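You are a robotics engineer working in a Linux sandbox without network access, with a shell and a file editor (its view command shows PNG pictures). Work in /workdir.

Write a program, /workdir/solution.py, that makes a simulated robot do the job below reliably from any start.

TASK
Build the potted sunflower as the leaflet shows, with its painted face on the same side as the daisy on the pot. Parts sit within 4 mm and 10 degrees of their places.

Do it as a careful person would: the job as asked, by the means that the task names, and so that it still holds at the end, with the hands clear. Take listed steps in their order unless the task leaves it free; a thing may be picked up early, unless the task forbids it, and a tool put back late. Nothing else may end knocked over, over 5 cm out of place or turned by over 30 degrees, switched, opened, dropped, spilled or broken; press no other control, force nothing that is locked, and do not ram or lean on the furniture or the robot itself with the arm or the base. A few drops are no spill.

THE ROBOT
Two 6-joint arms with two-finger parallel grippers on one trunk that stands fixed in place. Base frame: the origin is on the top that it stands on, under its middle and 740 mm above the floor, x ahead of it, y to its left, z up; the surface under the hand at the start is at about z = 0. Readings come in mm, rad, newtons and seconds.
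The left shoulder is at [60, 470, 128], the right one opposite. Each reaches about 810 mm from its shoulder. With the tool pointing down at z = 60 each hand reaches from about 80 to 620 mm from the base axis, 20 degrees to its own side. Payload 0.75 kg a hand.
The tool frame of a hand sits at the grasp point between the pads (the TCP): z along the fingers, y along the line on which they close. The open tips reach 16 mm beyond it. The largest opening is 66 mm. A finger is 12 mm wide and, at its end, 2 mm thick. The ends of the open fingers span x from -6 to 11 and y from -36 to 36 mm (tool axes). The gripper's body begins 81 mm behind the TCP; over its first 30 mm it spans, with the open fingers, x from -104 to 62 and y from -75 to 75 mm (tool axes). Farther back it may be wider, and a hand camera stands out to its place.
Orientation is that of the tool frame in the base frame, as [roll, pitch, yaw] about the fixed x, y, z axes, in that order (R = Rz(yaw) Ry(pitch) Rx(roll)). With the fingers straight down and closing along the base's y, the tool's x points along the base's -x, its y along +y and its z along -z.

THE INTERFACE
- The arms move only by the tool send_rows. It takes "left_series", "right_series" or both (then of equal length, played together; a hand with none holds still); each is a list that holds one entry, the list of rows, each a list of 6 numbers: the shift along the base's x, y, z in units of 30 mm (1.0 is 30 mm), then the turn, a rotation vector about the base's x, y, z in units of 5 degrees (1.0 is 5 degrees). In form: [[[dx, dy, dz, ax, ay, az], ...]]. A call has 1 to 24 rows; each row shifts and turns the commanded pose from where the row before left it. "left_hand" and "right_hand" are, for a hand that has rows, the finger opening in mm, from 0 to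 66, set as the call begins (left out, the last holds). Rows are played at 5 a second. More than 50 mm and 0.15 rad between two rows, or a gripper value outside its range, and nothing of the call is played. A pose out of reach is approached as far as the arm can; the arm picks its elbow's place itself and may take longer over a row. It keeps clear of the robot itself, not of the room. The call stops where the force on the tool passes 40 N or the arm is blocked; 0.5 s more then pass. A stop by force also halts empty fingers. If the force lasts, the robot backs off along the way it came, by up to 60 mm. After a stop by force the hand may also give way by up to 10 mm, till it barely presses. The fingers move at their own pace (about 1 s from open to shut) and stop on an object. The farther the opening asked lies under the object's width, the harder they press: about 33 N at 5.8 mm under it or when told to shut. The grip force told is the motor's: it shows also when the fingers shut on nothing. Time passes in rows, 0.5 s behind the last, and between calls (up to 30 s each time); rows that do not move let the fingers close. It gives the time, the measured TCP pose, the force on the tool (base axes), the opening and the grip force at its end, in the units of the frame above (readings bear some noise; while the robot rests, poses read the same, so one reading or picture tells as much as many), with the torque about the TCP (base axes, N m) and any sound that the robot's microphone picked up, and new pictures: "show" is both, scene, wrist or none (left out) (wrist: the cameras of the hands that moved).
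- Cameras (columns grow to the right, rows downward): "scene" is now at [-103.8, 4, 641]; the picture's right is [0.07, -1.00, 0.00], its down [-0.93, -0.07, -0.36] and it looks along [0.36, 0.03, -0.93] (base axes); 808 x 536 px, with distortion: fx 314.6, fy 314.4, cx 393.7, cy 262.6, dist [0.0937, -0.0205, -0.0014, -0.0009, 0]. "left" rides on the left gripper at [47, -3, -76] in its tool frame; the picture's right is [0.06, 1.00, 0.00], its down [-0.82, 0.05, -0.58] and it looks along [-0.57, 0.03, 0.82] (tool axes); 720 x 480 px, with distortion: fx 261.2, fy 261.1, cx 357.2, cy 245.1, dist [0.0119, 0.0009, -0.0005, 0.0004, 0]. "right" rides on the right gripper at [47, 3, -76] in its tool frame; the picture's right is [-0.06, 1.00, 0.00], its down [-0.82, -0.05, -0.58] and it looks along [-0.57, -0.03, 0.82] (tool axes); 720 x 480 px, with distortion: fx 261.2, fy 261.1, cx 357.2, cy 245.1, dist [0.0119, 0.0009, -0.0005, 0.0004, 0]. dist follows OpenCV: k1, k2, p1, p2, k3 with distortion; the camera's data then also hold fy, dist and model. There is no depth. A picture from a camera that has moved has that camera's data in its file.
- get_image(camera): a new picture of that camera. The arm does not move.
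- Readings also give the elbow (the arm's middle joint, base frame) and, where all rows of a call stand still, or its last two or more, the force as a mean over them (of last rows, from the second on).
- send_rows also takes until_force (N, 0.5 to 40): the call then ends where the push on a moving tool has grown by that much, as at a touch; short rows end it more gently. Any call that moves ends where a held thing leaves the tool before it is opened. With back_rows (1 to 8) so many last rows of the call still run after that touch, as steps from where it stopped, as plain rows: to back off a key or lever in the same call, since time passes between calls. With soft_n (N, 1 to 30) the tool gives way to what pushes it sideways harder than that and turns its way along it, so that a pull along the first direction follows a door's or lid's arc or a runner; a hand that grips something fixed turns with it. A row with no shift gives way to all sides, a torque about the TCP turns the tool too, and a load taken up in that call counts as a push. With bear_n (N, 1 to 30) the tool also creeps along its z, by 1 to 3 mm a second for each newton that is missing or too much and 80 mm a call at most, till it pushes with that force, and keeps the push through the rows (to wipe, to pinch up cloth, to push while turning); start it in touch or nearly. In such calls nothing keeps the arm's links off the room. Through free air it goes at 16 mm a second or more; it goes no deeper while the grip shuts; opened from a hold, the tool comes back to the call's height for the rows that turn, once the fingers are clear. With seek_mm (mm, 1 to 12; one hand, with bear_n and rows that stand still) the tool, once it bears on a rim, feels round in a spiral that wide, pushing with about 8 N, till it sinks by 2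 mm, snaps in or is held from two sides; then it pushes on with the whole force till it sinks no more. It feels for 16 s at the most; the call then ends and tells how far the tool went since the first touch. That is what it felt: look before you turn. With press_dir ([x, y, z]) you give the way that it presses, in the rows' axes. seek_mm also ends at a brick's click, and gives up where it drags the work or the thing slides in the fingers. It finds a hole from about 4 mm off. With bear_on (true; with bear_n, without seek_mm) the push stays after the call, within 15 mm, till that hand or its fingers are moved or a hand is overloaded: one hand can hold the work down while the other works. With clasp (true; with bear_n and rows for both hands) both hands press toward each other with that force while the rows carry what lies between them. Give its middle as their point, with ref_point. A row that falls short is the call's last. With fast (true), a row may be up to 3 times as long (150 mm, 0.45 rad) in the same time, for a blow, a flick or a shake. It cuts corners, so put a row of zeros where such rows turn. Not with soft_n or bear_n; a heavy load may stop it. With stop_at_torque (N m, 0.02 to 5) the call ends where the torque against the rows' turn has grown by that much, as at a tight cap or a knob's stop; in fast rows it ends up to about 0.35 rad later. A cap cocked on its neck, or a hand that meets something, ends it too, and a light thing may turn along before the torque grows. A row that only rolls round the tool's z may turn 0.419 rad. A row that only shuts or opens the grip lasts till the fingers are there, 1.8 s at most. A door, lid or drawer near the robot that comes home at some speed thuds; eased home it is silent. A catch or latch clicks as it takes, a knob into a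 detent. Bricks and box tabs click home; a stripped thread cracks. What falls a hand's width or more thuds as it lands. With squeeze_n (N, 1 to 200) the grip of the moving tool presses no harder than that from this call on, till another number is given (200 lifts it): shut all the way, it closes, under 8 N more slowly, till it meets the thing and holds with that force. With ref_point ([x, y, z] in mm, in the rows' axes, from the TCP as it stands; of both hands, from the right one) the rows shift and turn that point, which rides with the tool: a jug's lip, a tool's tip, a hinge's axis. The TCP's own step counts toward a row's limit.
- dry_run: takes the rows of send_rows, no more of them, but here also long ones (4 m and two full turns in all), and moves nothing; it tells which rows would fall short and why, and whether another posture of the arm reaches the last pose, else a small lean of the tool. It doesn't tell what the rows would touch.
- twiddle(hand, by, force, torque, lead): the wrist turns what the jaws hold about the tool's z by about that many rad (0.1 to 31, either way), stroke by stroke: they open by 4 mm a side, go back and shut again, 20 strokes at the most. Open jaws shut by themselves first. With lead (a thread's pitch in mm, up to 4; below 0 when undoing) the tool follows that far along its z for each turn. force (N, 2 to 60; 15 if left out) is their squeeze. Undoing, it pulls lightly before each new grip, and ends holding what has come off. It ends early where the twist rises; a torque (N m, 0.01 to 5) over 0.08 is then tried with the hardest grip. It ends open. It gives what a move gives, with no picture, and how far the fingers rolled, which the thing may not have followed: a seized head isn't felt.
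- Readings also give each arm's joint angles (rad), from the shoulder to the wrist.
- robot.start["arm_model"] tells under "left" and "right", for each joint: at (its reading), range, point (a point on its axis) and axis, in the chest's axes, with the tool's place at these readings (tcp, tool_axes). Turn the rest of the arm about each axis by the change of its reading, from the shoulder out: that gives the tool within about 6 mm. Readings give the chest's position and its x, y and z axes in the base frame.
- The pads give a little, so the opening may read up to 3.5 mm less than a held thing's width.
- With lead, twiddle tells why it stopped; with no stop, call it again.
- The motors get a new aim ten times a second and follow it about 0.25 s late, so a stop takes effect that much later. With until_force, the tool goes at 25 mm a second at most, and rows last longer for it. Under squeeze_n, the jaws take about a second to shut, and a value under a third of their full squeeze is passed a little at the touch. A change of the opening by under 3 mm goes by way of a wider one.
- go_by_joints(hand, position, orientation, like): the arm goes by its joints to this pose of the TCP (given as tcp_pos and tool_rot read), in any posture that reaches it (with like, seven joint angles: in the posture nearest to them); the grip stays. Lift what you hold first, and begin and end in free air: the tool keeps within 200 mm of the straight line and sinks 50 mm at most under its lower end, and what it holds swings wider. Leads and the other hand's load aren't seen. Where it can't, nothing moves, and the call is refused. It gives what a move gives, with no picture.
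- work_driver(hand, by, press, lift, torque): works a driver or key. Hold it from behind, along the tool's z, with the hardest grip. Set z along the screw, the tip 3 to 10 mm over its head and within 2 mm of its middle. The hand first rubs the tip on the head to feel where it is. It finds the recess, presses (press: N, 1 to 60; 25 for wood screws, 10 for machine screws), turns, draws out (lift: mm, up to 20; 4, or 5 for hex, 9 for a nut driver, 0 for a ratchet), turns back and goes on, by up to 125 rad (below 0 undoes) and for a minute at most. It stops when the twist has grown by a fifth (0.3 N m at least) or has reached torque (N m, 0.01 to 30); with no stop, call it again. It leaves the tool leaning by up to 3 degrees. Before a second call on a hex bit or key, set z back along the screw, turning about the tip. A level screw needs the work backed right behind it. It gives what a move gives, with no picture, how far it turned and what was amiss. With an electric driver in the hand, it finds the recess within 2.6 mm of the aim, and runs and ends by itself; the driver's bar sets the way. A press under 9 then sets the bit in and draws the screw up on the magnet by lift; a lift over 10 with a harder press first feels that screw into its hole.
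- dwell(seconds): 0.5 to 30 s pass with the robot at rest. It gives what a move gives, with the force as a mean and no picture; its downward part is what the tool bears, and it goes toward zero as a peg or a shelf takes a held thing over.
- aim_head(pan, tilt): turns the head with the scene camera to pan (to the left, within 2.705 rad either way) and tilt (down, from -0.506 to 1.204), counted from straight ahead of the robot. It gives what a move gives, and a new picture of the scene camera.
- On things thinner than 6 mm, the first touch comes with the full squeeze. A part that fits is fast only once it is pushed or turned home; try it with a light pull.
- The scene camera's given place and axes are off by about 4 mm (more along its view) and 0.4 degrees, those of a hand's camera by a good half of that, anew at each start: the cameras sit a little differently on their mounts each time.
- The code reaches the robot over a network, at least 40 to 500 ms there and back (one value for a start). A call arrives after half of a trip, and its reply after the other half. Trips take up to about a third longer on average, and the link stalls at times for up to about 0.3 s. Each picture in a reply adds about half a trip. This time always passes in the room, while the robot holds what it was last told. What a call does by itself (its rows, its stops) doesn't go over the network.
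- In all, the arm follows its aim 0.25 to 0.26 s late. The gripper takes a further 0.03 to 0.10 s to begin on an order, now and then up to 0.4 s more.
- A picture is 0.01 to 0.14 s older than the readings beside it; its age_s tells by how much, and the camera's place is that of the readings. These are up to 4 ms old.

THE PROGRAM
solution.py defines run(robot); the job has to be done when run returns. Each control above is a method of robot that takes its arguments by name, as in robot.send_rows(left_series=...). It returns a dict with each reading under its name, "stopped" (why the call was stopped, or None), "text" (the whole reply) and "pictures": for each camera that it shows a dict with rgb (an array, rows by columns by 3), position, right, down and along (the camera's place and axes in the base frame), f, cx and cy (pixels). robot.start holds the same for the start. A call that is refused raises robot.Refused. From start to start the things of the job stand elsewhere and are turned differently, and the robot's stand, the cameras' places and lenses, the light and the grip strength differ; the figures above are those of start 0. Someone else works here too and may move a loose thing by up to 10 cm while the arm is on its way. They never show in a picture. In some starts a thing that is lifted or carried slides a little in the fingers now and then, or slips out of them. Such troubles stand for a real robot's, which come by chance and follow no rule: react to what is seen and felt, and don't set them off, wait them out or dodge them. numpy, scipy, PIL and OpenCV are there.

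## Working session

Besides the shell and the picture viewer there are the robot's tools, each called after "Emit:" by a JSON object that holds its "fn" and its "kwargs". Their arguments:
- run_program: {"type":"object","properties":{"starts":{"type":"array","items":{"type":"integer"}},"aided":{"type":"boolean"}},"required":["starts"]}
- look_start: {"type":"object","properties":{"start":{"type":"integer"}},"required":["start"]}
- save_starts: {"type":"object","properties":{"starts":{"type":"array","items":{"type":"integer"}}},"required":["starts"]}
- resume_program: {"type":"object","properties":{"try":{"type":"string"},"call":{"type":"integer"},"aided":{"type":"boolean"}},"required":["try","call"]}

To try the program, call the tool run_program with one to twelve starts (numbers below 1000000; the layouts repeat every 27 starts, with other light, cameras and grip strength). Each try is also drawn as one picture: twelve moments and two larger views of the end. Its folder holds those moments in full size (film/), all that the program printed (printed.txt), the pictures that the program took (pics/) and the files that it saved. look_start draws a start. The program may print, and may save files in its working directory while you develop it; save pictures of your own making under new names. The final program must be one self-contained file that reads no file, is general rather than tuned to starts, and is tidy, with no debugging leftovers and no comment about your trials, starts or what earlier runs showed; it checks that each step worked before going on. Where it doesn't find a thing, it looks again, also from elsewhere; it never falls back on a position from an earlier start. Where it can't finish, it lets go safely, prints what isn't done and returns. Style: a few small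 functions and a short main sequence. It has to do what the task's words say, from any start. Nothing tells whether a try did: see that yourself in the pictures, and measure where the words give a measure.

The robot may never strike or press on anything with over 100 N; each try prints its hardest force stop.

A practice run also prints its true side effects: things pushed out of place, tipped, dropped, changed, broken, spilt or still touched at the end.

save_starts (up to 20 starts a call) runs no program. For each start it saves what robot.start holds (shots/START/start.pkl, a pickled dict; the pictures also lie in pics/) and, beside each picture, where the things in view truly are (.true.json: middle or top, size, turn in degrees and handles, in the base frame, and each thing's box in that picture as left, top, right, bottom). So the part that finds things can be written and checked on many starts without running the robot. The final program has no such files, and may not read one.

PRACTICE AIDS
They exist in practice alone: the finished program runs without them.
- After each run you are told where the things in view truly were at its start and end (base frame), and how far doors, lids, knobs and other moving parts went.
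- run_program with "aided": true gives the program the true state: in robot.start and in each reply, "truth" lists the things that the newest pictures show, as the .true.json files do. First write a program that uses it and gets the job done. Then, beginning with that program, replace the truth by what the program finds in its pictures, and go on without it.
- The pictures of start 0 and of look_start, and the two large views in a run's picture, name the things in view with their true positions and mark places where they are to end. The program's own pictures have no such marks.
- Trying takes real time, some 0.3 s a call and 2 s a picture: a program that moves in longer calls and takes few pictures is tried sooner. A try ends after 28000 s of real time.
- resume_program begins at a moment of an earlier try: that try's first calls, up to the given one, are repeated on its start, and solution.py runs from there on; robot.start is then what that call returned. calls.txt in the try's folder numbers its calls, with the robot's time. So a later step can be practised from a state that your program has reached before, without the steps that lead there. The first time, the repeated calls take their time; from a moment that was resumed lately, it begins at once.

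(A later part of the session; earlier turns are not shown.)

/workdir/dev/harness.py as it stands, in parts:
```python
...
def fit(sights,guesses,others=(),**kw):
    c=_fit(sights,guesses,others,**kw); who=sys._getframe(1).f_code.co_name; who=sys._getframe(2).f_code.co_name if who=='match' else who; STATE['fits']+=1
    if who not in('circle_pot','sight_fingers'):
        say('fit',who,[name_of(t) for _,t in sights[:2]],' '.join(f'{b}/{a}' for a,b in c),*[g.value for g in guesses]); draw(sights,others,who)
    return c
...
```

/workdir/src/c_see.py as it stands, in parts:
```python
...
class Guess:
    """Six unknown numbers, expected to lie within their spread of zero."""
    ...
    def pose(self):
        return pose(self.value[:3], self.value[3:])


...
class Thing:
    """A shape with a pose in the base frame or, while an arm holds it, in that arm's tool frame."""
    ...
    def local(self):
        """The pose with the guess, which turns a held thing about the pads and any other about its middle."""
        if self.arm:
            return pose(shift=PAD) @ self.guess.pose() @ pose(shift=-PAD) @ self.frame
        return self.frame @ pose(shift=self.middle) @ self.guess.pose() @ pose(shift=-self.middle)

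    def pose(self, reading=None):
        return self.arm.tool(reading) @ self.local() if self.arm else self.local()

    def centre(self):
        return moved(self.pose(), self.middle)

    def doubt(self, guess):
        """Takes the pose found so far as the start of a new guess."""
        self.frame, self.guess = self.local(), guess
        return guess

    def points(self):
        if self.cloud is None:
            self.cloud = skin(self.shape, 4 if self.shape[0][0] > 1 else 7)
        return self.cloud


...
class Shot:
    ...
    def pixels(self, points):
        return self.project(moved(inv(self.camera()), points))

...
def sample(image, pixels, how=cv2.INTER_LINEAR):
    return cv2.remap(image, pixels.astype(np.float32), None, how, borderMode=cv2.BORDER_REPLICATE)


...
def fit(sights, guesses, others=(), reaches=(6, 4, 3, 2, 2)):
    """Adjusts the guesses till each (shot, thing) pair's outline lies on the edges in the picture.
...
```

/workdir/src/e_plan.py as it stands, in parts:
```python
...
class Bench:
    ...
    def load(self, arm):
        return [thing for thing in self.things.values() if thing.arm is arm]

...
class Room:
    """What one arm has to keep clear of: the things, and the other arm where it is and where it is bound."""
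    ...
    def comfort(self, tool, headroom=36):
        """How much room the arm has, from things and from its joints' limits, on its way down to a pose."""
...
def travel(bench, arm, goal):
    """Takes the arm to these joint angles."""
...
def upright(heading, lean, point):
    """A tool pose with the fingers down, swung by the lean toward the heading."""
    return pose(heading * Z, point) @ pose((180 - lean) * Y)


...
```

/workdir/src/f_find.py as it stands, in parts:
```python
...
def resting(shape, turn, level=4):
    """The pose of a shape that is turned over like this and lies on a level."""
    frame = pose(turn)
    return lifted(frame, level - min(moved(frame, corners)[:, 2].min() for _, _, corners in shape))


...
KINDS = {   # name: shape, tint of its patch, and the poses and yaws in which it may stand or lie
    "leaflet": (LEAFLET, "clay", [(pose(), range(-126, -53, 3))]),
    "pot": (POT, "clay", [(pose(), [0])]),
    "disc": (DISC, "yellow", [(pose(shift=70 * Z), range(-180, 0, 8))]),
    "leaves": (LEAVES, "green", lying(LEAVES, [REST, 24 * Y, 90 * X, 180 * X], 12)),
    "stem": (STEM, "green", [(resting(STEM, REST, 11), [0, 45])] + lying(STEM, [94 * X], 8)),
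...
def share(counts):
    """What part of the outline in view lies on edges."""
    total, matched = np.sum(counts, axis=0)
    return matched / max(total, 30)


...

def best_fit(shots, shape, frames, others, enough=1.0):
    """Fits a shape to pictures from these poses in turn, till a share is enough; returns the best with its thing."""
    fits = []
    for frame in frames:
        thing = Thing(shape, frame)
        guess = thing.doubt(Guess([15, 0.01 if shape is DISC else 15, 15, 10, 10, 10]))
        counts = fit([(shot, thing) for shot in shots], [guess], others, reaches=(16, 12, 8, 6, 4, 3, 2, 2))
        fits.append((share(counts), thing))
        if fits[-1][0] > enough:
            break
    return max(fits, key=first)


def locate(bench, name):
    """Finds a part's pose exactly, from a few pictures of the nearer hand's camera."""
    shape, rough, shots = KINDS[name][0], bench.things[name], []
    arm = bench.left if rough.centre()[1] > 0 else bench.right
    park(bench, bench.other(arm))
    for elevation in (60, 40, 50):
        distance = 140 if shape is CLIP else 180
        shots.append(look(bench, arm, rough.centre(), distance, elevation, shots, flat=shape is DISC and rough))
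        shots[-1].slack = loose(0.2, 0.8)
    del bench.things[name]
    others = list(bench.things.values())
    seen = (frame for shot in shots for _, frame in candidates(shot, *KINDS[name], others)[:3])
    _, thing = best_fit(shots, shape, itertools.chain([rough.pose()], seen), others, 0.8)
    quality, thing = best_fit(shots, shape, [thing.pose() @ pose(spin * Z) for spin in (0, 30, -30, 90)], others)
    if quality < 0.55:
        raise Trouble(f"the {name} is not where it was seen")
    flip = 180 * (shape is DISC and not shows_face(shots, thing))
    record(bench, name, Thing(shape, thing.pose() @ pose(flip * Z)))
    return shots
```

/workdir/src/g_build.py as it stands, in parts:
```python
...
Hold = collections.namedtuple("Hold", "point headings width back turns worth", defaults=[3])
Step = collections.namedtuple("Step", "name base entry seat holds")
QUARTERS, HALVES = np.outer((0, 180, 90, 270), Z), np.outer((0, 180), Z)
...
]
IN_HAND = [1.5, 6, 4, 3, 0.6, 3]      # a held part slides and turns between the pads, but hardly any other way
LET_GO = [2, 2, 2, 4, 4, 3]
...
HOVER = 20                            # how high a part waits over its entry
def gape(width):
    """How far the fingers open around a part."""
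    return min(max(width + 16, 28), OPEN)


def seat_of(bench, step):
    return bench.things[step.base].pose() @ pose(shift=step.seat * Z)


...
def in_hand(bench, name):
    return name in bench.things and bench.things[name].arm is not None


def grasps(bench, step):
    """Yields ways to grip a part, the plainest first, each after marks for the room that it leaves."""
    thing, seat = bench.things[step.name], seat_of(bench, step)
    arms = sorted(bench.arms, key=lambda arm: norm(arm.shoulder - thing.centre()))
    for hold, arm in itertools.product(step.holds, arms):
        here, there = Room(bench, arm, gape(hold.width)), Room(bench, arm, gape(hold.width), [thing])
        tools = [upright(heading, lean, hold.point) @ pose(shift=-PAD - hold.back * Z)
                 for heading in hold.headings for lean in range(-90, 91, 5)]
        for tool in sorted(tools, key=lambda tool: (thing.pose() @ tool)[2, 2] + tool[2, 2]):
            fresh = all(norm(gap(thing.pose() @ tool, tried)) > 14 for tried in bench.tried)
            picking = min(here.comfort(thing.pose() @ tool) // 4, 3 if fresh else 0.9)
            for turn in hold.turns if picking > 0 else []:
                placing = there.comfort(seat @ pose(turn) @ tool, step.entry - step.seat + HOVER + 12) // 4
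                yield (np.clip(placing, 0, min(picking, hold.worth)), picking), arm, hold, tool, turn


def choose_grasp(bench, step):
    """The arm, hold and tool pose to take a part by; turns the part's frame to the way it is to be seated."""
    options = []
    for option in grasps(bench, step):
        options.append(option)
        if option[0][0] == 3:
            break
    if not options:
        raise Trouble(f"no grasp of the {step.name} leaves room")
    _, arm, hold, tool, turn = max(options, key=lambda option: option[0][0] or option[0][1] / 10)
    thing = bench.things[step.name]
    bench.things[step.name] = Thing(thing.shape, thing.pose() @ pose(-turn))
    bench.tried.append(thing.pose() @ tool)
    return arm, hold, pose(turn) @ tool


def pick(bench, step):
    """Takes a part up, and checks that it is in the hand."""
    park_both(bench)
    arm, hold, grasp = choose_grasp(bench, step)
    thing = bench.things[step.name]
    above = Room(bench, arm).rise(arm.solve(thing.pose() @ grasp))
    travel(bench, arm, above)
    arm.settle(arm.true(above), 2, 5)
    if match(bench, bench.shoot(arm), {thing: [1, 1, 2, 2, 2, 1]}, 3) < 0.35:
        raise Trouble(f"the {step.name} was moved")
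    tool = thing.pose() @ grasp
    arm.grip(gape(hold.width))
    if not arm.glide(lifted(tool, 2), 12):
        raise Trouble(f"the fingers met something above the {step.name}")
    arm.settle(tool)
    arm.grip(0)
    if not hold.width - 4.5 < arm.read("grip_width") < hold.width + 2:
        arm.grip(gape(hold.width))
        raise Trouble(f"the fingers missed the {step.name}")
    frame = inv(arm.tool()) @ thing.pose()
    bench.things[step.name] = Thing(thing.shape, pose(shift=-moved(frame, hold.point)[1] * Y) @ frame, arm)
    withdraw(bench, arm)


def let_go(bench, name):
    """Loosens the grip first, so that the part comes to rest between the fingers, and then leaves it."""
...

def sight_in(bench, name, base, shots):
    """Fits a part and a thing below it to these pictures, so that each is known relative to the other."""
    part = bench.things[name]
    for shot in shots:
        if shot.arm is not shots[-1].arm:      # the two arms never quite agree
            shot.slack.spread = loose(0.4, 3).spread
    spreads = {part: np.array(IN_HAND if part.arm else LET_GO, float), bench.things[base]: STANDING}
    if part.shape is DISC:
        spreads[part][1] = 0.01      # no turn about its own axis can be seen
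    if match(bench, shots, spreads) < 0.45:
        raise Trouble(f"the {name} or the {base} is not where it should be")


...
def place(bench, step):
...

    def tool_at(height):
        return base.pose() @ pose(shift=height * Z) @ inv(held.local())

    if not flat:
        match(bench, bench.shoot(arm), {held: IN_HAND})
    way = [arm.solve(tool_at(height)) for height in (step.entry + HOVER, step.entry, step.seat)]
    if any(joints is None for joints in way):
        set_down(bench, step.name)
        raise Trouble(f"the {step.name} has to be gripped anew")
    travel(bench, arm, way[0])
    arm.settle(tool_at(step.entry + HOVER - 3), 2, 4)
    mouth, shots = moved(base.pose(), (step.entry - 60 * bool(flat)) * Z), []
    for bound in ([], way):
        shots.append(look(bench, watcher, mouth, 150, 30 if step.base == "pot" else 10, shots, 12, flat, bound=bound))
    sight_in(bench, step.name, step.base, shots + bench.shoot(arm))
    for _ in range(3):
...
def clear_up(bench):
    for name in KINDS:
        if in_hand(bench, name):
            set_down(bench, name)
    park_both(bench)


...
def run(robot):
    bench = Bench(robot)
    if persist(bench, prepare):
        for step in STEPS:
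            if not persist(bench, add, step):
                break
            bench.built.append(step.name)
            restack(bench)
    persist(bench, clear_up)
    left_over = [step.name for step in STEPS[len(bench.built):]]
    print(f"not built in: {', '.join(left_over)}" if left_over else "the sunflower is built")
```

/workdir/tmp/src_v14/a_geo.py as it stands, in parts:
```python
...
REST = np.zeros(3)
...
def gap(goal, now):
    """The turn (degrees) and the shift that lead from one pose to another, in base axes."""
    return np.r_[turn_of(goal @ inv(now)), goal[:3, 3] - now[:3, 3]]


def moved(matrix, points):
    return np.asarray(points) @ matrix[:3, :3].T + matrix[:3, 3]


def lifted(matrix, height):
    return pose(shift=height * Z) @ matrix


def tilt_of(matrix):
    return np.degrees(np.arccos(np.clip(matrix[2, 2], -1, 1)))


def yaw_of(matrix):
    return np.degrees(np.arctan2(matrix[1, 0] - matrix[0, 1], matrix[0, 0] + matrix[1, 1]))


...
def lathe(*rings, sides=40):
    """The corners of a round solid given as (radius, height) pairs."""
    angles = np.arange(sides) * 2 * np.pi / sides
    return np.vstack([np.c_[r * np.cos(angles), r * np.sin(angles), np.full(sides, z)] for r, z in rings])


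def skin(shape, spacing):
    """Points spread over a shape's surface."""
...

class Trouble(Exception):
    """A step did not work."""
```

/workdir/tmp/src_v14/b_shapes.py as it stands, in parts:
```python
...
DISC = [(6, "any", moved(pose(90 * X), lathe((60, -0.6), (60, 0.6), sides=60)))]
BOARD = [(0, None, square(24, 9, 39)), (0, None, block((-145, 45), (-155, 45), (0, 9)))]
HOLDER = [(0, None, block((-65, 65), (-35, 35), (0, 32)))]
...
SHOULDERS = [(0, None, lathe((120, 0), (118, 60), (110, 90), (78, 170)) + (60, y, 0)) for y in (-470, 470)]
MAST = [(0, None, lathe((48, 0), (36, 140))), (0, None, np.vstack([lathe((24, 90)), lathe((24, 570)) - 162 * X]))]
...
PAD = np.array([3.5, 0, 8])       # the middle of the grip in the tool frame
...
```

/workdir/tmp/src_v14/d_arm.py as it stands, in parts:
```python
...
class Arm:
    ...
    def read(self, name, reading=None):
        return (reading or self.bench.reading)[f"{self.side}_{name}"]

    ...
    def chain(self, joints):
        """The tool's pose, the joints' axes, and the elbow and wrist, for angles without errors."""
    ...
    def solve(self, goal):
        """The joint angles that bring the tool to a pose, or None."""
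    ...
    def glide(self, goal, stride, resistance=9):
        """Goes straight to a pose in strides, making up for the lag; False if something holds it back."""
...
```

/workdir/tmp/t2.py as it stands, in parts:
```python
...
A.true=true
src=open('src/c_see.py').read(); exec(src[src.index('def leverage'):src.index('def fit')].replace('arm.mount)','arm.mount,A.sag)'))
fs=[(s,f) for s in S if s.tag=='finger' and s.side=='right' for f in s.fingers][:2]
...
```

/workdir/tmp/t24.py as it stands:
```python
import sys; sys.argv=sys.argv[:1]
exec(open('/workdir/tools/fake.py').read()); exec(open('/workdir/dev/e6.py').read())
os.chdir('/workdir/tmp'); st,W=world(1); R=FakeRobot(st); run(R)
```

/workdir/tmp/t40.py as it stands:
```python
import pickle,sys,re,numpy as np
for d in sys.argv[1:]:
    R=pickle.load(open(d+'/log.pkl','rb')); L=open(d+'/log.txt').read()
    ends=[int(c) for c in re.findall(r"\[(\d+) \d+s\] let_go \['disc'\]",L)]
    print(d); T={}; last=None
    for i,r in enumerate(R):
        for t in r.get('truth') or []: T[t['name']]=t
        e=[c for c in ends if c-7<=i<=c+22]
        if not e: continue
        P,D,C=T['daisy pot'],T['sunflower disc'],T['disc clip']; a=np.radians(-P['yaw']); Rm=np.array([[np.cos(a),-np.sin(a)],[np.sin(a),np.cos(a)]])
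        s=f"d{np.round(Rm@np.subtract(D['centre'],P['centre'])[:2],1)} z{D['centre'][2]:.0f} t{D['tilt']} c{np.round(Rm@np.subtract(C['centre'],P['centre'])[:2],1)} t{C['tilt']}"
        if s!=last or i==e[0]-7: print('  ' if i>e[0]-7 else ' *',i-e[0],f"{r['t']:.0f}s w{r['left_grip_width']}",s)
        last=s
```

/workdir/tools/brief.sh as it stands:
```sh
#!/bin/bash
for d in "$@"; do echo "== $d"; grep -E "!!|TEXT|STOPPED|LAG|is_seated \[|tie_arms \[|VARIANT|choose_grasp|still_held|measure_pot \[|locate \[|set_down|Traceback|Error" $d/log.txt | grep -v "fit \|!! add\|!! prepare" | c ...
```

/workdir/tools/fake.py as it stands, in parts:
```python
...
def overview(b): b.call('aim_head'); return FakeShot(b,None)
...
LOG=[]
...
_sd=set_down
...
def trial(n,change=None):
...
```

```bash
cd /workdir && awk -F'[][ ]' '$2>=294 && $2<=380' runs/023_start52/log.txt | grep -v "fit best" | cut -c1-260 | head -70; grep -E "fit tie|fit measure" runs/023_start52/log.txt | cut -c1-900
```

```text
[296 598s] locate ['clip'] 3.6s  clip[8.7 1.1 2.6]y179.7t70.9/71
[298 605s] choose_grasp ['clip'] 0.7s right width 15.5 back 0 worth 3 lean 70
[300 610s]   settle right (2, 5) -> None 0 calls, miss [ 0.6 -0.   0.2  0.2 -1.1  0.4] w 65.7
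[301 611s] fit pick ['clip'] 93/113 [ 0.1  0.  -0.4 -0.9 -0.6  1.2]
[305 617s]   glide right (12,) -> True 3 calls, miss [ 0.3 -0.2  0.4 -0.1  0.3  0.5] w 31.3
[306 618s]   settle right () -> None 1 calls, miss [ 0.   0.  -0.1 -0.8  0.5  0.5] w 31.3
[308 620s]    TRUTH disc clip [155.0, -309.0, 19.0] 92.0 71 -> [152.0, -313.0, 21.0] 91.0 70
[309 621s]    TRUTH disc clip [152.0, -313.0, 21.0] 91.0 70 -> [154.0, -310.0, 27.0] 91.0 70
[310 622s]    TRUTH disc clip [154.0, -310.0, 27.0] 91.0 70 -> [154.0, -309.0, 34.0] 92.0 71
[311 623s]    TRUTH disc clip [154.0, -309.0, 34.0] 92.0 71 -> [155.0, -309.0, 41.0] 92.0 71
[312 624s]    TRUTH disc clip [155.0, -309.0, 41.0] 92.0 71 -> [155.0, -309.0, 47.0] 93.0 71
[312 624s]   glide right (6, 22) -> True 5 calls, miss [ 0.2 -0.1  0.  -0.2 -0.1  0.2] w 15.0
[312 624s]       (-2.6 -3.9 -26.5 F-2) (-1.1 -1.2 -19.8 F-3) (-0.7 -0.4 -12.8 F-3) (-0.4 -0.0 -6.3 F-3) (-0.2 -0.1 0.2 F-3)
[313 625s]   glide right (15, 22) -> True 1 calls, miss [-0.1 -0.1 -0.   0.3 -0.1  0.1] w 15.0
[313 625s] pick ['clip'] 1.3s  stem[ 6.1 -0.6 -0.7]y89.5t0.2/0 clip[ 7.2 -0.   3.5]y178.4t70.9/71
[314 626s] fit place ['clip'] 77/80 [ 0.1  0.5 -0.6  0.2  0.3 -0.2]
[316 629s]    TRUTH disc clip [156.0, -309.0, 49.0] 93.0 71 -> [158.0, -305.0, 49.0] 95.0 72
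[317 630s]    TRUTH disc clip [158.0, -305.0, 49.0] 95.0 72 -> [157.0, -307.0, 42.0] 94.0 71
[318 631s]    TRUTH disc clip [157.0, -307.0, 42.0] 94.0 71 -> [156.0, -308.0, 36.0] 93.0 71
[319 632s]    TRUTH disc clip [156.0, -308.0, 36.0] 93.0 71 -> [155.0, -309.0, 30.0] 93.0 71
[320 633s]    TRUTH disc clip [155.0, -309.0, 30.0] 93.0 71 -> [155.0, -309.0, 25.0] 93.0 71
[321 634s]    TRUTH disc clip [155.0, -309.0, 25.0] 93.0 71 -> [155.0, -308.0, 21.0] 93.0 71
[322 634s]   glide right (5, 6) -> False 7 calls, miss [-0.1 -0.1 -0.  -0.3  0.1 33.3] w 15.0
[322 634s]       (2.1 3.1 63.8 F2) (1.3 1.2 56.4 F1) (0.8 0.7 50.7 F1) (-0.2 -0.1 44.5 F1) (-0.4 -0.6 39.7 F2) (-0.4 0.2 36.0 F2) (-0.3 0.1 33.3 F21)
[327 641s]   glide right (15, 22) -> True 3 calls, miss [-0.2 -0.1 -0.5 -0.1 -2.2 -1.1] w 30.9
[328 644s] let_go ['clip'] 0.1s  clip[ 7.8 -0.8  3.6]y-179.8t70.3/71
[328 644s] set_down ['clip'] 0.7s 
[328 644s] !! place Trouble('the clip has to be gripped anew')
[328 644s] !! add Trouble('the clip has to be gripped anew')
[328 644s] recover [] 0.0s 
[331 650s] follow_pot [] 0.1s 
[332 651s] survey [] 1.3s  leaflet[ 8.8 -0.4 -0.5]y-2.0t0.0/0 pot[ 6.2 -0.7  1.4]y-0.5t0.2/0 disc[5.5 1.  0. ]y-3.0t0.0/93 stem[ 6.1 -0.6 -0.7]y89.5t0.2/0 leaves[ 6.1 -1.6 -1.1]y179.5t0.2/0 clip[3.2 0.  5.5]y-12.0t0.0/71
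[342 672s] locate ['clip'] 5.1s  clip[8.7 1.1 2.6]y178.7t70.8/71
[344 682s] choose_grasp ['clip'] 0.8s right width 15.5 back 0 worth 3 lean 85
[350 692s]   settle right (2, 5) -> None 4 calls, miss [-0.2  0.1 -0.1 -1.1 -1.3 -1.4] w 65.7
[351 693s] fit pick ['clip'] 84/110 [-0.1 -0.1  0.7 -1.3 -0.6  1.1]
[355 698s]   glide right (12,) -> True 3 calls, miss [0.1 0.1 0.5 0.6 0.8 1.7] w 31.9
[356 699s]   settle right () -> None 1 calls, miss [ 0.  -0.1 -0.1  0.1 -0.   1.9] w 31.9
[358 702s]    TRUTH disc clip [155.0, -308.0, 19.0] 92.0 71 -> [154.0, -311.0, 21.0] 91.0 70
[359 703s]    TRUTH disc clip [154.0, -311.0, 21.0] 91.0 70 -> [154.0, -312.0, 27.0] 90.0 70
[360 704s]    TRUTH disc clip [154.0, -312.0, 27.0] 90.0 70 -> [154.0, -310.0, 34.0] 92.0 70
[361 705s]    TRUTH disc clip [154.0, -310.0, 34.0] 92.0 70 -> [155.0, -310.0, 40.0] 92.0 70
[362 706s]    TRUTH disc clip [155.0, -310.0, 40.0] 92.0 70 -> [155.0, -309.0, 48.0] 92.0 71
[362 706s]   glide right (6, 22) -> True 5 calls, miss [-0.2 -0.   0.  -0.1 -0.3  0.8] w 15.1
[362 706s]       (-1.8 -3.0 -26.2 F-3) (-1.9 -3.2 -19.7 F-3) (-1.0 -1.8 -12.9 F-3) (-0.4 -1.0 -6.9 F-3) (-0.1 -0.3 0.8 F-3)
[363 706s]   glide right (15, 22) -> True 1 calls, miss [-0.1 -0.1  0.   0.2  0.2 -1. ] w 15.1
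[363 706s] pick ['clip'] 1.6s  stem[ 6.1 -0.6 -0.7]y89.5t0.2/0 clip[7.9 1.3 4.1]y179.4t70.5/71
[364 707s] fit place ['clip'] 62/66 [-0.2  3.9  0.2 -0.5  0.1 -0.4]
[366 711s]    TRUTH disc clip [156.0, -308.0, 49.0] 92.0 71 -> [157.0, -305.0, 48.0] 93.0 72
[367 712s]    TRUTH disc clip [157.0, -305.0, 48.0] 93.0 72 -> [156.0, -304.0, 42.0] 93.0 72
[368 713s]    TRUTH disc clip [156.0, -304.0, 42.0] 93.0 72 -> [156.0, -307.0, 36.0] 93.0 72
[369 714s]    TRUTH disc clip [156.0, -307.0, 36.0] 93.0 72 -> [156.0, -308.0, 31.0] 92.0 71
[370 714s]    TRUTH disc clip [156.0, -308.0, 31.0] 92.0 71 -> [155.0, -309.0, 25.0] 92.0 71
[371 715s]    TRUTH disc clip [155.0, -309.0, 25.0] 92.0 71 -> [155.0, -308.0, 19.0] 92.0 71
[372 716s]   glide right (5, 6) -> False 7 calls, miss [ 0.3 -0.2 -0.4  0.3 -0.5 34. ] w 15.1
[372 716s]       (1.1 3.0 63.8 F1) (1.2 3.6 57.4 F1) (0.6 0.7 51.6 F2) (0.4 -0.5 46.3 F2) (0.3 -1.0 39.7 F2) (0.0 -0.6 34.6 F2) (0.3 -0.5 34.0 F21)
[376 722s]   glide right (15, 22) -> True 2 calls, miss [-0.6 -0.1 -0.3 -2.5 -2.9 -2. ] w 30.9
[377 724s] let_go ['clip'] 0.1s  clip[7.1 0.6 3.6]y180.0t67.3/71
[377 724s] set_down ['clip'] 1.0s 
[377 724s] !! place Trouble('the clip has to be gripped anew')
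[377 724s] !! add Trouble('the clip has to be gripped anew')
[377 724s] recover [] 0.0s 
[380 731s] follow_pot [] 0.1s 
[89 235s] fit measure_pot ['hand', 'pot'] 261/281 152/171 182/200 215/216 182/190 240/257 181/194 222/232 181/205 257/288 154/168 162/184 192/197 173/184 235/249 197/219 173/200 188/198 [ 0.  -0.  -1.4 -1.2 -5.9 -0. ] [-1.2 -0.  -0.2  2.3 -1.1 -3. ] [ 0.3  0.2  0.1 -1.2  0.4  1.1] [-0.2  0.  -0.7  0.1 -1.3  3.6] [-0.  -0.2  0.3  2.9 -1.4 -2. ]
[89 235s] fit measure_pot ['hand', 'hand'] 18/18 16/18 21/21 17/17 31/31 13/16 22/23 16/19 17/17 16/17 20/21 12/15 25/27 17/19 18/19 17/18 [-0.  -0.   0.4 -0.  -0.  -0. ]
[89 235s] fit measure_pot ['hand', 'pot'] 261/281 157/172 182/200 214/216 185/192 245/255 183/197 225/231 179/207 257/288 151/168 166/187 196/197 168/184 245/250 199/219 173/199 191/199 [ 0.   0.  -0.1  0.3 -1.   0. ] [-1.  -0.1 -0.1  2.3 -1.1 -3. ] [ 0.3  0.2  0.1 -1.2  0.4  1.1] [-0.1  0.  -0.6  0.1 -1.3  3.5] [-0.1 -0.2  0.3  2.9 -1.5 -2. ]
[91 250s] fit tie_arms ['stem', 'stem'] 64/64 0/0 13/13 48/51 0/0 0/0 0/0 30/31 0/0 0/0 0/0 0/0 0/0 0/0 0/0 0/0 261/281 158/172 181/199 214/216 186/192 246/255 184/197 225/231 181/207 257/288 152/168 166/187 196/197 170/185 245/250 198/219 176/199 190/198 [ 0.   0.  -0.1  0.4 -1.1  0. ] [ 0.1 -0.  -2.3  6.2  2.9 -0.4] [-1.  -0.1 -0.1  2.3 -1.1 -3. ] [ 0.3  0.2  0.1 -1.2  0.4  1.1] [-0.1  0.  -0.6  0.1 -1.3  3.5] [-0.1 -0.2  0.3  2.9 -1.5 -2. ]
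[91 250s] fit tie_arms ['hand', 'pot'] 261/281 158/171 182/200 215/217 185/192 245/255 183/197 224/231 180/207 256/288 151/168 165/187 196/197 170/185 245/250 198/219 177/199 190/198 [ 0.   0.  -0.1  0.3 -1.   0. ] [0. 0. 0. 0. 0. 0.] [-1.  -0.1 -0.1  2.3 -1.1 -3. ] [ 0.3  0.2  0.1 -1.2  0.4  1.1] [-0.1  0.  -0.6  0.1 -1.3  3.5] [-0.1 -0.2  0.3  2.9 -1.5 -2. ]
```

```bash
cd /workdir && ls runs/023_start39/*.jpg | awk -F_ '$3>=305 && $3<=322' | tail -8; python3 - <<'E'
import pickle,cv2,numpy as np
R=pickle.load(open('/workdir/runs/023_start39/log.pkl','rb'))
ims=[]
for i in range(300,330):
    for c,p in (R[i].get('pictures') or {}).items():
        if c!='scene': im=np.ascontiguousarray(p['rgb'][...,::-1]); cv2.putText(im,str(i),(5,20),0,.7,(255,0,255),2); ims.append(im)
print(len(ims))
cv2.imwrite('/workdir/tmp/m.png',np.vstack([np.hstack(ims[:2]),np.hstack(ims[2:4])]))
for i in range(316,326): print(i,R[i]['right_tcp_pos'],R[i]['right_tool_rot'],R[i]['right_force'],R[i]['right_grip_width'])
print([t for t in R[311]['truth'] if t['name'] in('disc clip','flower parts board')])
E
```

```text
runs/023_start39/fit_0311_060_best_fit.jpg
runs/023_start39/fit_0311_061_best_fit.jpg
runs/023_start39/fit_0311_062_best_fit.jpg
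runs/023_start39/fit_0311_063_best_fit.jpg
runs/023_start39/fit_0311_064_best_fit.jpg
runs/023_start39/fit_0311_065_best_fit.jpg
runs/023_start39/fit_0317_066_pick.jpg
4
316 [161.0, -113.8, 67.1] [-3.129, -0.764, 2.548] [-2.1, -3.8, 0.1] 66.0
317 [161.0, -113.5, 67.2] [-3.131, -0.764, 2.548] [-2.5, -2.9, 0.9] 66.0
318 [161.0, -113.2, 67.2] [-3.131, -0.765, 2.55] [-1.3, -0.9, 0.7] 30.9
319 [162.7, -110.9, 61.2] [3.14, -0.763, 2.555] [1.2, 1.2, 1.8] 30.9
320 [161.3, -112.7, 50.3] [3.138, -0.763, 2.559] [0.6, 1.5, 2.0] 30.9
321 [160.9, -113.6, 41.9] [-3.14, -0.761, 2.552] [0.6, -1.5, 5.6] 30.7
322 [161.1, -110.9, 41.1] [3.121, -0.774, 2.571] [0.9, -7.9, 18.1] 30.0
323 [160.4, -110.9, 41.8] [3.14, -0.773, 2.545] [0.3, 0.7, 6.6] 31.4
324 [157.3, -115.6, 45.4] [-3.112, -0.768, 2.539] [-0.3, -0.3, -2.7] 31.2
325 [159.0, -113.0, 64.3] [-3.136, -0.77, 2.554] [0.4, -0.6, -3.2] 31.2
[{'name': 'disc clip', 'centre': [147.0, -103.0, 29.0], 'size': [40.0, 26.0, 41.0], 'yaw': 151.0, 'tilt': 90, 'foot_top_z': [9.0, 49.0]}, {'name': 'flower parts board', 'centre': [147.0, -171.0, 20.0], 'size': [200.0, 190.0, 39.0], 'yaw': -90.0, 'tilt': 0, 'foot_top_z': [0.0, 39.0]}]
```

View /workdir/tmp/m.png

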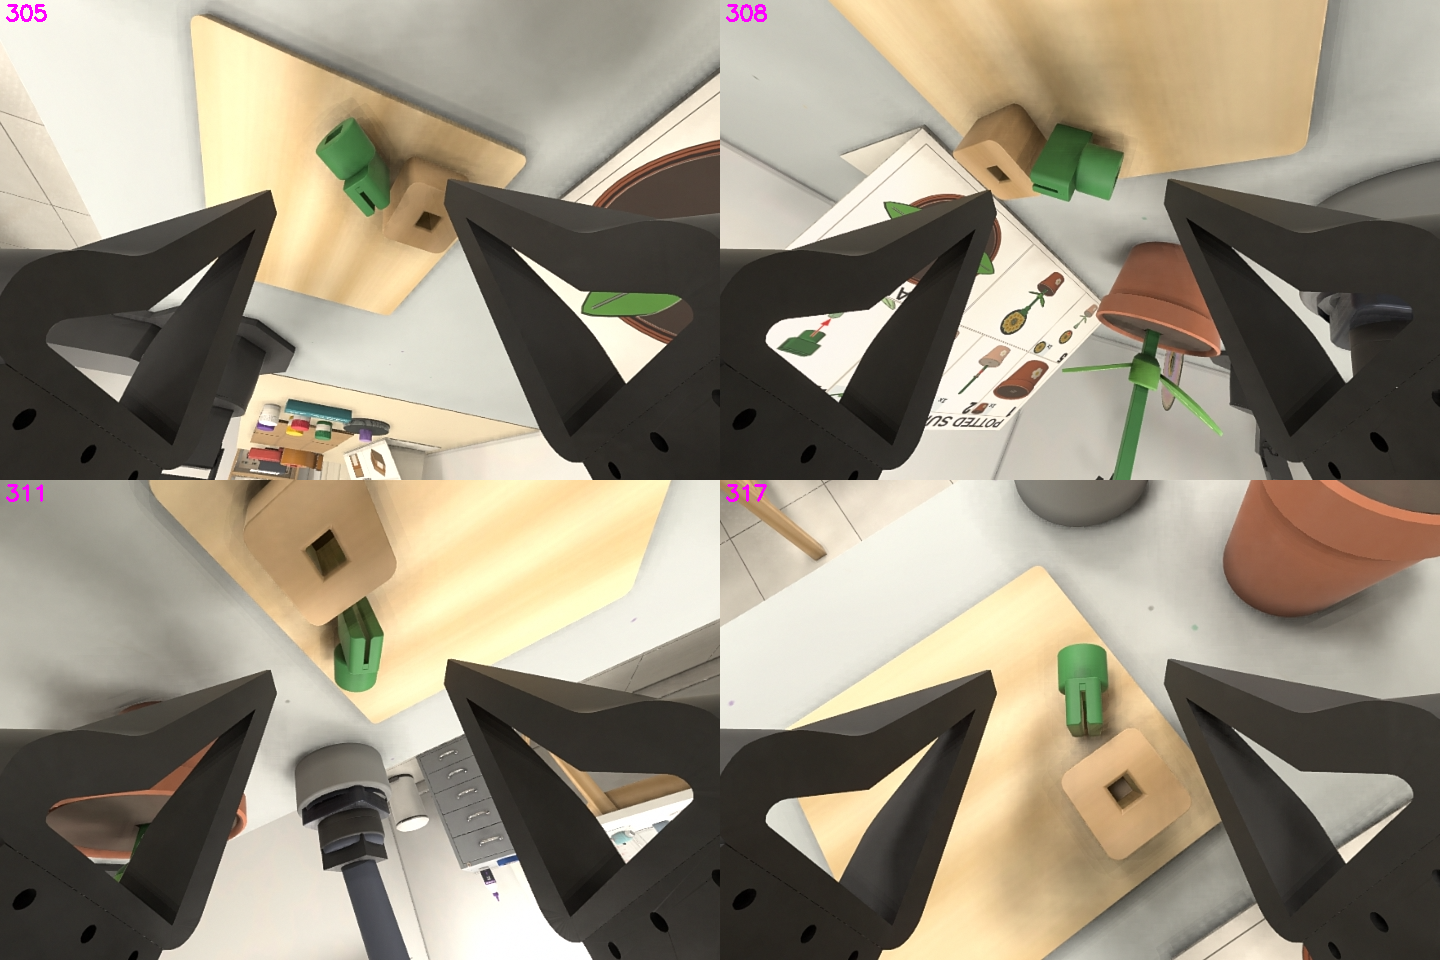

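```bash
cd /workdir && cp -r src tmp/src_v15 && sed -n '/^_lg=let_go/,$p' tools/fake.py; python3 tmp/t40.py runs/023_start4[0235] 2>&1 | tail; W=160 tools/brief.sh runs/023_start43 runs/023_start45 | grep -v "locate\|choose"
```

```text
_lg=let_go
def let_go(b,name): _lg(b,name); R.W[name]=b.things[name].pose()
_sd=set_down
def set_down(b,name): R.setting=True; LOG.append('SETDOWN'); _sd(b,name); R.setting=False
def print_(*a): LOG.append('<'+' '.join(map(str,a))+'>')
def trial(n,change=None):
    global R,print
    st,W=world(n); R=FakeRobot(st); R.W=W; R.n=n; R.setting=False; LOG.clear(); t=time.process_time()
    if change: change(W)
    print=print_
    try: run(R)
    except Exception as e: LOG.append(traceback.format_exc()[-900:])
    del print
    print(f'{n:2} t{R.t:.0f} c{R.calls} p{R.pics} cpu{time.process_time()-t:.0f} |',' | '.join(LOG),flush=True)
if __name__=='__main__':
    for n in map(int,sys.argv[1:]): trial(n)
   -4 793s w28.0 d[-0.2 -2.2] z254 t92 c[-0.9  0.5] t0
runs/023_start45
 * -7 832s w0.1 d[0.9 0.4] z254 t90 c[0. 0.] t0
   -6 833s w0.1 d[0. 0.] z254 t90 c[-0.9 -0.4] t0
   -5 834s w0.1 d[-0.9 -0.4] z254 t91 c[-0.9 -0.4] t0
   -4 836s w3.8 d[-1.4 -1.8] z254 t92 c[0. 0.] t0
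   -3 838s w27.9 d[-1.8 -3.1] z254 t93 c[0. 0.] t0
 * -7 1015s w0.0 d[0. 0.] z254 t90 c[0. 0.] t0
   -6 1016s w0.0 d[-0.9 -0.4] z254 t90 c[-0.9 -0.4] t0
   -5 1018s w4.1 d[-0.9 -0.4] z254 t90 c[0. 0.] t0
== runs/023_start43
[21 54s] !! measure_pot Trouble('the pot is not where it was seen')
[83 223s] measure_pot [] 40.3s  pot[3.6 0.6 2. ]y-0.0t0.0/0 stem[-2.5 -2.2  0. ]y89.0t0.0/0
[85 234s] tie_arms [] 8.6s  pot[-0.   0.1  2. ]y0.4t0.0/0 stem[-0.8  1.4  0.5]y88.6t0.4/0
[126 307s]    LAG right [ -3.6  -0.3  -0.4   5.1  -0.1 -21.7] [122.3  67.   74.9  27.4 143.3 223.9]
[176 368s] is_seated ['stem'] 0.4s True [0.5 0.4 0.5] [ 0.2 -0.1  0.2]
[270 511s]    LAG right [ -2.1   0.9   0.1  -1.   -4.4 -23. ] [139.3  57.1 112.1 -22.9 103.5  37.5]
[272 514s] is_seated ['leaves'] 0.6s True [ 0.1 -0.6 -1. ] [-0.  -0.4 -0.3]
[355 641s] is_seated ['clip'] 0.5s False [ 5.6 -3.7  0.6] [ 0.3 -0.1 -0.2]
[371 680s] is_seated ['clip'] 0.8s True [-0.9  0.3  1.7] [0.4 0.3 0.1]
[463 828s] is_seated ['disc'] 0.8s True [ 0.7 -1.7  1. ] [ 2.3 -0.   1.1]
== runs/023_start45
[70 211s] measure_pot [] 39.9s  pot[5.2 1.6 2. ]y1.0t0.0/0 stem[ 9.8 -0.5  0. ]y90.0t0.0/0
[72 226s] tie_arms [] 12.0s  pot[1.2 1.5 2. ]y1.2t0.0/0 stem[4.3 1.8 0.1]y90.8t0.2/0
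[151 362s] is_seated ['stem'] 0.4s True [-0.4 -0.5  0.7] [-0.1  0.1  0.5]
[251 526s] is_seated ['leaves'] 0.6s True [ 0.5 -0.4 -0.8] [ 0.  -0.5  0.7]
[355 699s] is_seated ['clip'] 0.5s True [-1.1 -0.   1.2] [-0.4 -0.2 -0.1]
[451 880s] is_seated ['disc'] 0.8s False [ 0.5 -4.5  0.5] [ 3.8 -0.4 -0.7]
[464 915s] is_seated ['disc'] 0.8s False [ 1.5 -4.3  0.9] [ 3.9 -0.4 -0.4]
[552 1055s] is_seated ['disc'] 0.7s True [-0.2 -1.9  2.4] [ 0.3 -0.2 -0.6]
```

```bash
cd /workdir && python3 - <<'E'
def sub(p,a,b,n=1):
    s=open(p).read(); assert s.count(a)>=1,(p,a); open(p,'w').write(s.replace(a,b))
def between(p,a,b,new):
    s=open(p).read(); i=s.index(a); j=s.index(b,i); open(p,'w').write(s[:i]+new+s[j:])
sub('src/a_geo.py','''class Trouble(Exception):''','''def best_of(options, enough):
    """The option whose first entry is highest, or None; it looks no further once one is enough."""
    seen = []
    for option in options:
        seen.append(option)
        if option[0] >= enough:
            break
    return max(seen, key=first, default=None)


class Trouble(Exception):''')
sub('src/c_see.py','''skin(self.shape, 4 if self.shape[0][0] > 1 else 7)''','''skin(self.shape, 7 if np.ptp(self.shape[-1][2]) > 300 else 4)''')
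between('src/f_find.py','def best_fit','def locate','''def fits(shots, shape, frames, others):
    """Fits a shape to pictures from each of these poses; yields the share of its outline that fits, and the thing."""
    for frame in frames:
        thing = Thing(shape, frame)
        guess = thing.doubt(Guess([15, 0.01 if shape is DISC else 15, 15, 10, 10, 10]))
        yield share(fit([(shot, thing) for shot in shots], [guess], others, reaches=(16, 12, 8, 6, 4, 3, 2, 2))), thing


''')
sub('src/f_find.py','''best_fit(shots, shape, itertools.chain([rough.pose()], seen), others, 0.8)''','''best_of(fits(shots, shape, itertools.chain([rough.pose()], seen), others), 0.8)''')
sub('src/f_find.py','''best_fit(shots, shape, [thing.pose() @ pose(spin * Z) for spin in (0, 30, -30, 90)], others)''','''best_of(fits(shots, shape, [thing.pose() @ pose(spin * Z) for spin in (0, 30, -30, 90)], others), 1)''')
p='src/g_build.py'
between(p,'Step = collections','IN_HAND =','''Step = collections.namedtuple("Step", "name base entry seat rests holds")
QUARTERS, HALVES = np.outer((0, 180, 90, 270), Z), np.outer((0, 180), Z)
STEPS = [   # the part's height in its base's frame at entry and when seated, how it may be put down, gripped and turned
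    Step("stem", "pot", 72, 37, [90 * X], [Hold(105 * Z, (0, 90, 180, 270), 10, 0, QUARTERS)]),
    Step("leaves", "stem", 150, 62, [REST, 180 * X],
         [Hold(11.5 * Z, headings, 24, back, HALVES) for headings in ((0, 180), (-30, 30, 150, 210)) for back in (0, 4)]),
    Step("clip", "stem", 150, 134, [REST, 90 * Y, 90 * X, 180 * X],
         [Hold(30 * Z, (0, 180), 15.5, 0, HALVES), Hold(30 * Z, (90, 270), 39.4, 3, HALVES, 2)]),
    Step("disc", "clip", 101, 83, [REST],
         [Hold(REST, (0, 180), 1.2, 6, [REST]), Hold(REST, (0, 180), 1.2, 6, np.outer((6, -6, 20, -20, 40, -40), Y), 0.5)]),
]
''')
between(p,'def grasps','def pick','''def grasps(bench, step):
    """Yields ways to grip a part, the plainest first, each after a mark of up to 3 for the room that it leaves.

    A grasp that cannot seat the part gets under 0.5; it serves to put the part down in a better way.
    """
    thing, seat = bench.things[step.name], seat_of(bench, step)
    arms = sorted(bench.arms, key=lambda arm: norm(arm.shoulder - thing.centre()))
    for hold, arm in itertools.product(step.holds, arms):
        here, there = Room(bench, arm, gape(hold.width)), Room(bench, arm, gape(hold.width), [thing])
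        tools = [upright(heading, lean, hold.point) @ pose(shift=-PAD - hold.back * Z)
                 for heading in hold.headings for lean in range(-150, 151, 5)]
        for tool in sorted(tools, key=lambda tool: (thing.pose() @ tool)[2, 2] + tool[2, 2]):
            fresh = all(norm(gap(thing.pose() @ tool, tried)) > 25 for tried in bench.tried)
            picking = min(here.comfort(thing.pose() @ tool) // 4, 3 if fresh else 0.25)
            for turn in hold.turns if picking > 0 else []:
                placing = there.comfort(seat @ pose(turn) @ tool, step.entry - step.seat + HOVER + 12) // 4
                yield min(picking, hold.worth, placing) if placing > 0 else picking / 10, arm, hold, tool, turn


def choose_grasp(bench, step):
    """The arm, hold and tool pose to take a part by; turns the part's frame to the way it is to be seated."""
    choice, thing = best_of(grasps(bench, step), 3), bench.things[step.name]
    if not choice:
        raise Trouble(f"no grasp of the {step.name} leaves room")
    _, arm, hold, tool, turn = choice
    bench.things[step.name] = Thing(thing.shape, thing.pose() @ pose(-turn))
    bench.tried.append(thing.pose() @ tool)
    return arm, hold, pose(turn) @ tool


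''')
between(p,'def set_down','def sight_in','''def prospect(bench, step, frame):
    """The mark of the best grasp that the held part would offer if it lay like this."""
    held, bench.things[step.name] = bench.things[step.name], Thing(KINDS[step.name][0], frame)
    choice, bench.things[step.name] = best_of(grasps(bench, step), 3), held
    return choice[0] if choice else 0


def free_spots(bench, step, tip, shot):
    """Yields poses over a free, plain spot of the bench into which the hand can bring its part, tipped like this."""
    held, dice = bench.things[step.name], bench.dice
    room = Room(bench, held.arm)
    for turn in [*step.holds[0].turns] * 100:
        spot = np.r_[dice.uniform((60, -330), (330, 330)), 0]
        frame = pose(dice.uniform(0, 360) * Z, spot) @ resting(held.shape, tip, 12) @ pose(turn)
        around = sample(shot.tints["dark"], shot.pixels(spot + lathe((10, 0), (25, 0), (40, 0)))[None])
        if np.ptp(around) < 0.25 and room.comfort(frame @ inv(held.local())) > 12:
            yield frame


def set_down(bench, step):
    """Puts the held part where and how it offers the best new grasp, else on whatever is right below it."""
    held, shot = bench.things[step.name], bench.overview()
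    frames = [frame for tip in step.rests for frame in itertools.islice(free_spots(bench, step, tip, shot), 8)]
    choice, arm = best_of(((prospect(bench, step, frame), frame) for frame in frames), 3), held.arm
    if choice:
        travel(bench, arm, arm.solve(lifted(choice[1], 18) @ inv(held.local())))
    arm.glide(lifted(arm.tool(), -arm.tool()[2, 3]), 5, 6)
    let_go(bench, step.name)


''')
sub(p,'set_down(bench, step.name)','set_down(bench, step)')
sub(p,'''    for name in KINDS:
        if in_hand(bench, name):
            set_down(bench, name)''','''    for step in STEPS:
        if in_hand(bench, step.name):
            set_down(bench, step)''')
sub('tools/fake.py',"def set_down(b,name): R.setting=True; LOG.append('SETDOWN'); _sd(b,name); R.setting=False","def set_down(b,s): R.setting=True; _sd(b,s); R.setting=False; f=R.W[s.name]; LOG.append(f'SETDOWN{f[:2,3].round()} t{tilt_of(f):.0f}')")
sub('dev/harness.py',"who=='match'","who in('match',)")
E
cat > tools/fake2.py <<'E'
"""planning with a displaced pot and a part that lies anyhow"""
__name__='x'
exec(open('/workdir/tools/fake.py').read())
def clear(W,k,f):
    sh=KINDS[k][0]; p=moved(f,skin(sh,8)); o=[Thing(KINDS[j][0],W[j]) for j in W if j!=k]+[Thing(MAST+SHOULDERS,pose())]
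    o+=[Thing(BOARD,pose(shift=W['stem'][:3,3]*[1,1,0])),Thing(HOLDER,pose(yaw_of(W['disc'])*Z,W['disc'][:3,3]*[1,1,0]))]
    return cKDTree(np.vstack([moved(t.pose(),t.points()) for t in o])).query(p)[0].min()>8
mode=sys.argv[1]
for seed in map(int,sys.argv[2:]):
    rng=np.random.default_rng(seed)
    def change(W):
        if 'p' in mode:
            for _ in range(200):
                a=rng.uniform(0,6.3); f=pose(shift=rng.uniform(50,100)*np.array([np.cos(a),np.sin(a),0]))@W['pot']@pose(rng.uniform(0,360)*Z)
                if clear(W,'pot',f): W['pot']=f; break
            LOG.append(f"pot{W['pot'][:2,3].round()} {yaw_of(W['pot']):.0f}")
        for k in ('clip','leaves'):
            if k[0] in mode:
                rests=KINDS[k][2]; rest=rests[rng.integers(1,len(rests))][0]
                for _ in range(200):
                    f=pose(rng.uniform(0,360)*Z,(rng.uniform(60,300),rng.uniform(-350,50),0))@lifted(rest,-4)
                    if clear(W,k,f): W[k]=f; break
                LOG.append(f"{k}{W[k][:2,3].round()} t{tilt_of(W[k]):.0f}")
    trial(seed%27,change)
E
(timeout 560 python3 tools/fake2.py pc $(seq 100 111) > tmp/a.txt 2>&1 & timeout 560 python3 tools/fake2.py pc $(seq 112 123) > tmp/b.txt 2>&1; wait); cat tmp/a.txt tmp/b.txt | cut -c1-600
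```

```text
19 t650 c366 p79 cpu38 | pot[206. 137.] 38 | clip[180. -42.] t71 | stem r0 35 16/15 | leaves r1 40 11/14 | clip r0 60 13/16 | disc l0 0 15/16 | <the sunflower is built>
20 t697 c389 p79 cpu37 | pot[209. -13.] -174 | clip[ 294. -260.] t97 | stem r0 0 14/16 | leaves l1 35 14/16 | clip r1 110 4/10 | disc l0 45 6/10 | <the sunflower is built>
21 t685 c382 p79 cpu36 | pot[152.  56.] -116 | clip[ 298. -253.] t97 | stem r0 10 13/16 | leaves r1 25 15/13 | clip r1 95 16/-1 | disc l0 0 14/12 | <the sunflower is built>
22 t714 c352 p91 cpu64 | pot[103.  91.] -102 | clip[73. 19.] t97 | stem r0 15 16/16 | leaves r1 25 16/13 | <no grasp of the clip leaves room> | <no grasp of the clip leaves room> | <no grasp of the clip leaves room> | <no grasp of the clip leaves room> | <no grasp of the clip leaves room> | <no grasp of the clip leaves room> | <no grasp of the clip leaves room> | <no grasp of the clip leaves room> | <not built in: clip, disc>
23 t672 c379 p79 cpu31 | pot[206.  88.] 29 | clip[215. -20.] t71 | stem r0 25 16/16 | leaves r1 30 14/15 | clip r0 100 13/-1 | disc l0 0 15/14 | <the sunflower is built>
24 t660 c369 p79 cpu41 | pot[181.  11.] 130 | clip[ 265. -222.] t71 | stem r0 0 16/16 | leaves r1 25 15/13 | clip r0 60 13/16 | disc l0 10 15/16 | <the sunflower is built>
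25 t697 c382 p79 cpu32 | pot[239.  30.] -55 | clip[ 137. -328.] t180 | stem r0 5 16/16 | leaves r1 25 15/13 | clip r0 145 4/-1 | disc l0 10 15/16 | <the sunflower is built>
26 t688 c384 p79 cpu36 | pot[137.   5.] 78 | clip[ 113. -333.] t71 | stem r0 0 14/16 | leaves r1 25 14/13 | clip r0 35 9/16 | disc l0 10 15/14 | <the sunflower is built>
 0 t646 c363 p79 cpu38 | pot[110.  85.] -84 | clip[ 300. -275.] t71 | stem r0 15 16/16 | leaves r1 25 16/13 | clip r0 80 14/12 | disc l0 0 15/16 | <the sunflower is built>
 1 t732 c350 p91 cpu54 | pot[ 84. 123.] -13 | clip[190.  50.] t180 | stem r0 25 16/16 | leaves r2 35 5/11 | <no grasp of the clip leaves room> | <no grasp of the clip leaves room> | <no grasp of the clip leaves room> | <no grasp of the clip leaves room> | <no grasp of the clip leaves room> | <no grasp of the clip leaves room> | <no grasp of the clip leaves room> | <no grasp of the clip leaves room> | <not built in: clip, disc>
 2 t691 c347 p91 cpu56 | pot[100. -46.] -174 | clip[196. -38.] t71 | stem r0 0 16/16 | leaves r1 25 15/13 | <no grasp of the clip leaves room> | <no grasp of the clip leaves room> | <no grasp of the clip leaves room> | <no grasp of the clip leaves room> | <no grasp of the clip leaves room> | <no grasp of the clip leaves room> | <no grasp of the clip leaves room> | <no grasp of the clip leaves room> | <not built in: clip, disc>
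 3 t702 c375 p79 cpu35 | pot[181. 112.] 103 | clip[ 232. -318.] t97 | stem r0 25 16/16 | leaves r1 30 16/15 | clip r1 60 14/14 | disc l0 5 15/16 | <the sunflower is built>
 4 t689 c379 p94 cpu58 | pot[212.  65.] -72 | clip[179. -19.] t180 | stem r0 15 16/16 | leaves r1 20 13/11 | clip r1 145 13/-1 | SETDOWN[ 287. -248.] t180 | <the clip has to be gripped anew> | <no grasp of the clip leaves room> | <no grasp of the clip leaves room> | <no grasp of the clip leaves room> | <no grasp of the clip leaves room> | <no grasp of the clip leaves room> | <no grasp of the clip leaves room> | <no grasp of the clip leaves room> | <not built in: clip, disc>
 5 t647 c362 p79 cpu41 | pot[209.  89.] 30 | clip[ 294. -216.] t97 | stem r0 25 16/16 | leaves l3 15 12/9 | clip r1 50 9/16 | disc l0 0 15/14 | <the sunflower is built>
 6 t680 c374 p79 cpu40 | pot[156. -19.] -166 | clip[ 274. -306.] t97 | stem r0 0 14/16 | leaves r1 10 16/8 | clip r1 85 9/16 | disc l1 55 15/4 | <the sunflower is built>
 7 t664 c369 p79 cpu42 | pot[157. -70.] -5 | clip[265.   3.] t97 | stem r0 0 16/16 | leaves r1 10 16/8 | clip l1 55 9/14 | disc r0 35 5/6 | <the sunflower is built>
 8 t670 c369 p79 cpu40 | pot[120.  75.] -24 | clip[ 259. -312.] t71 | stem r0 10 16/14 | leaves r3 20 11/10 | clip r0 60 13/16 | disc l0 0 15/15 | <the sunflower is built>
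 9 t729 c381 p94 cpu57 | pot[210.  17.] 116 | clip[ 136. -349.] t180 | stem r0 0 16/16 | leaves r1 25 16/13 | clip r1 150 13/-1 | SETDOWN[ 162. -307.] t180 | <the clip has to be gripped anew> | <no grasp of the clip leaves room> | <no grasp of the clip leaves room> | <no grasp of the clip leaves room> | <no grasp of the clip leaves room> | <no grasp of the clip leaves room> | <no grasp of the clip leaves room> | <no grasp of the clip leaves room> | <not built in: clip, disc>
10 t692 c341 p91 cpu60 | pot[179.  23.] 71 | clip[78.  7.] t97 | stem r0 0 14/16 | leaves r1 25 16/13 | <no grasp of the clip leaves room> | <no grasp of the clip leaves room> | <no grasp of the clip leaves room> | <no grasp of the clip leaves room> | <no grasp of the clip leaves room> | <no grasp of the clip leaves room> | <no grasp of the clip leaves room> | <no grasp of the clip leaves room> | <not built in: clip, disc>
11 t719 c377 p94 cpu53 | pot[220. 119.] 32 | clip[194.  41.] t180 | stem r0 35 16/16 | leaves r1 45 8/16 | clip r1 145 13/-1 | SETDOWN[ 326. -300.] t180 | <the clip has to be gripped anew> | <no grasp of the clip leaves room> | <no grasp of the clip leaves room> | <no grasp of the clip leaves room> | <no grasp of the clip leaves room> | <no grasp of the clip leaves room> | <no grasp of the clip leaves room> | <no grasp of the clip leaves room> | <not built in: clip, disc>
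12 t687 c341 p91 cpu43 | pot[179.  16.] -124 | clip[  80. -302.] t71 | stem r0 0 14/16 | leaves r1 25 16/13 | <no grasp of the clip leaves room> | <no grasp of the clip leaves room> | <no grasp of the clip leaves room> | <no grasp of the clip leaves room> | <no grasp of the clip leaves room> | <no grasp of the clip leaves room> | <no grasp of the clip leaves room> | <no grasp of the clip leaves room> | <not built in: clip, disc>
13 t685 c372 p79 cpu40 | pot[99. 49.] 1 | clip[221.  27.] t71 | stem r0 5 16/16 | leaves r3 10 12/9 | clip l0 70 13/14 | disc l0 5 15/12 | <the sunflower is built>
14 t670 c375 p79 cpu41 | pot[191.  -6.] 21 | clip[ 295. -215.] t71 | stem r0 0 16/16 | leaves r1 0 6/8 | clip r0 60 13/16 | disc l0 55 13/16 | <the sunflower is built>
```

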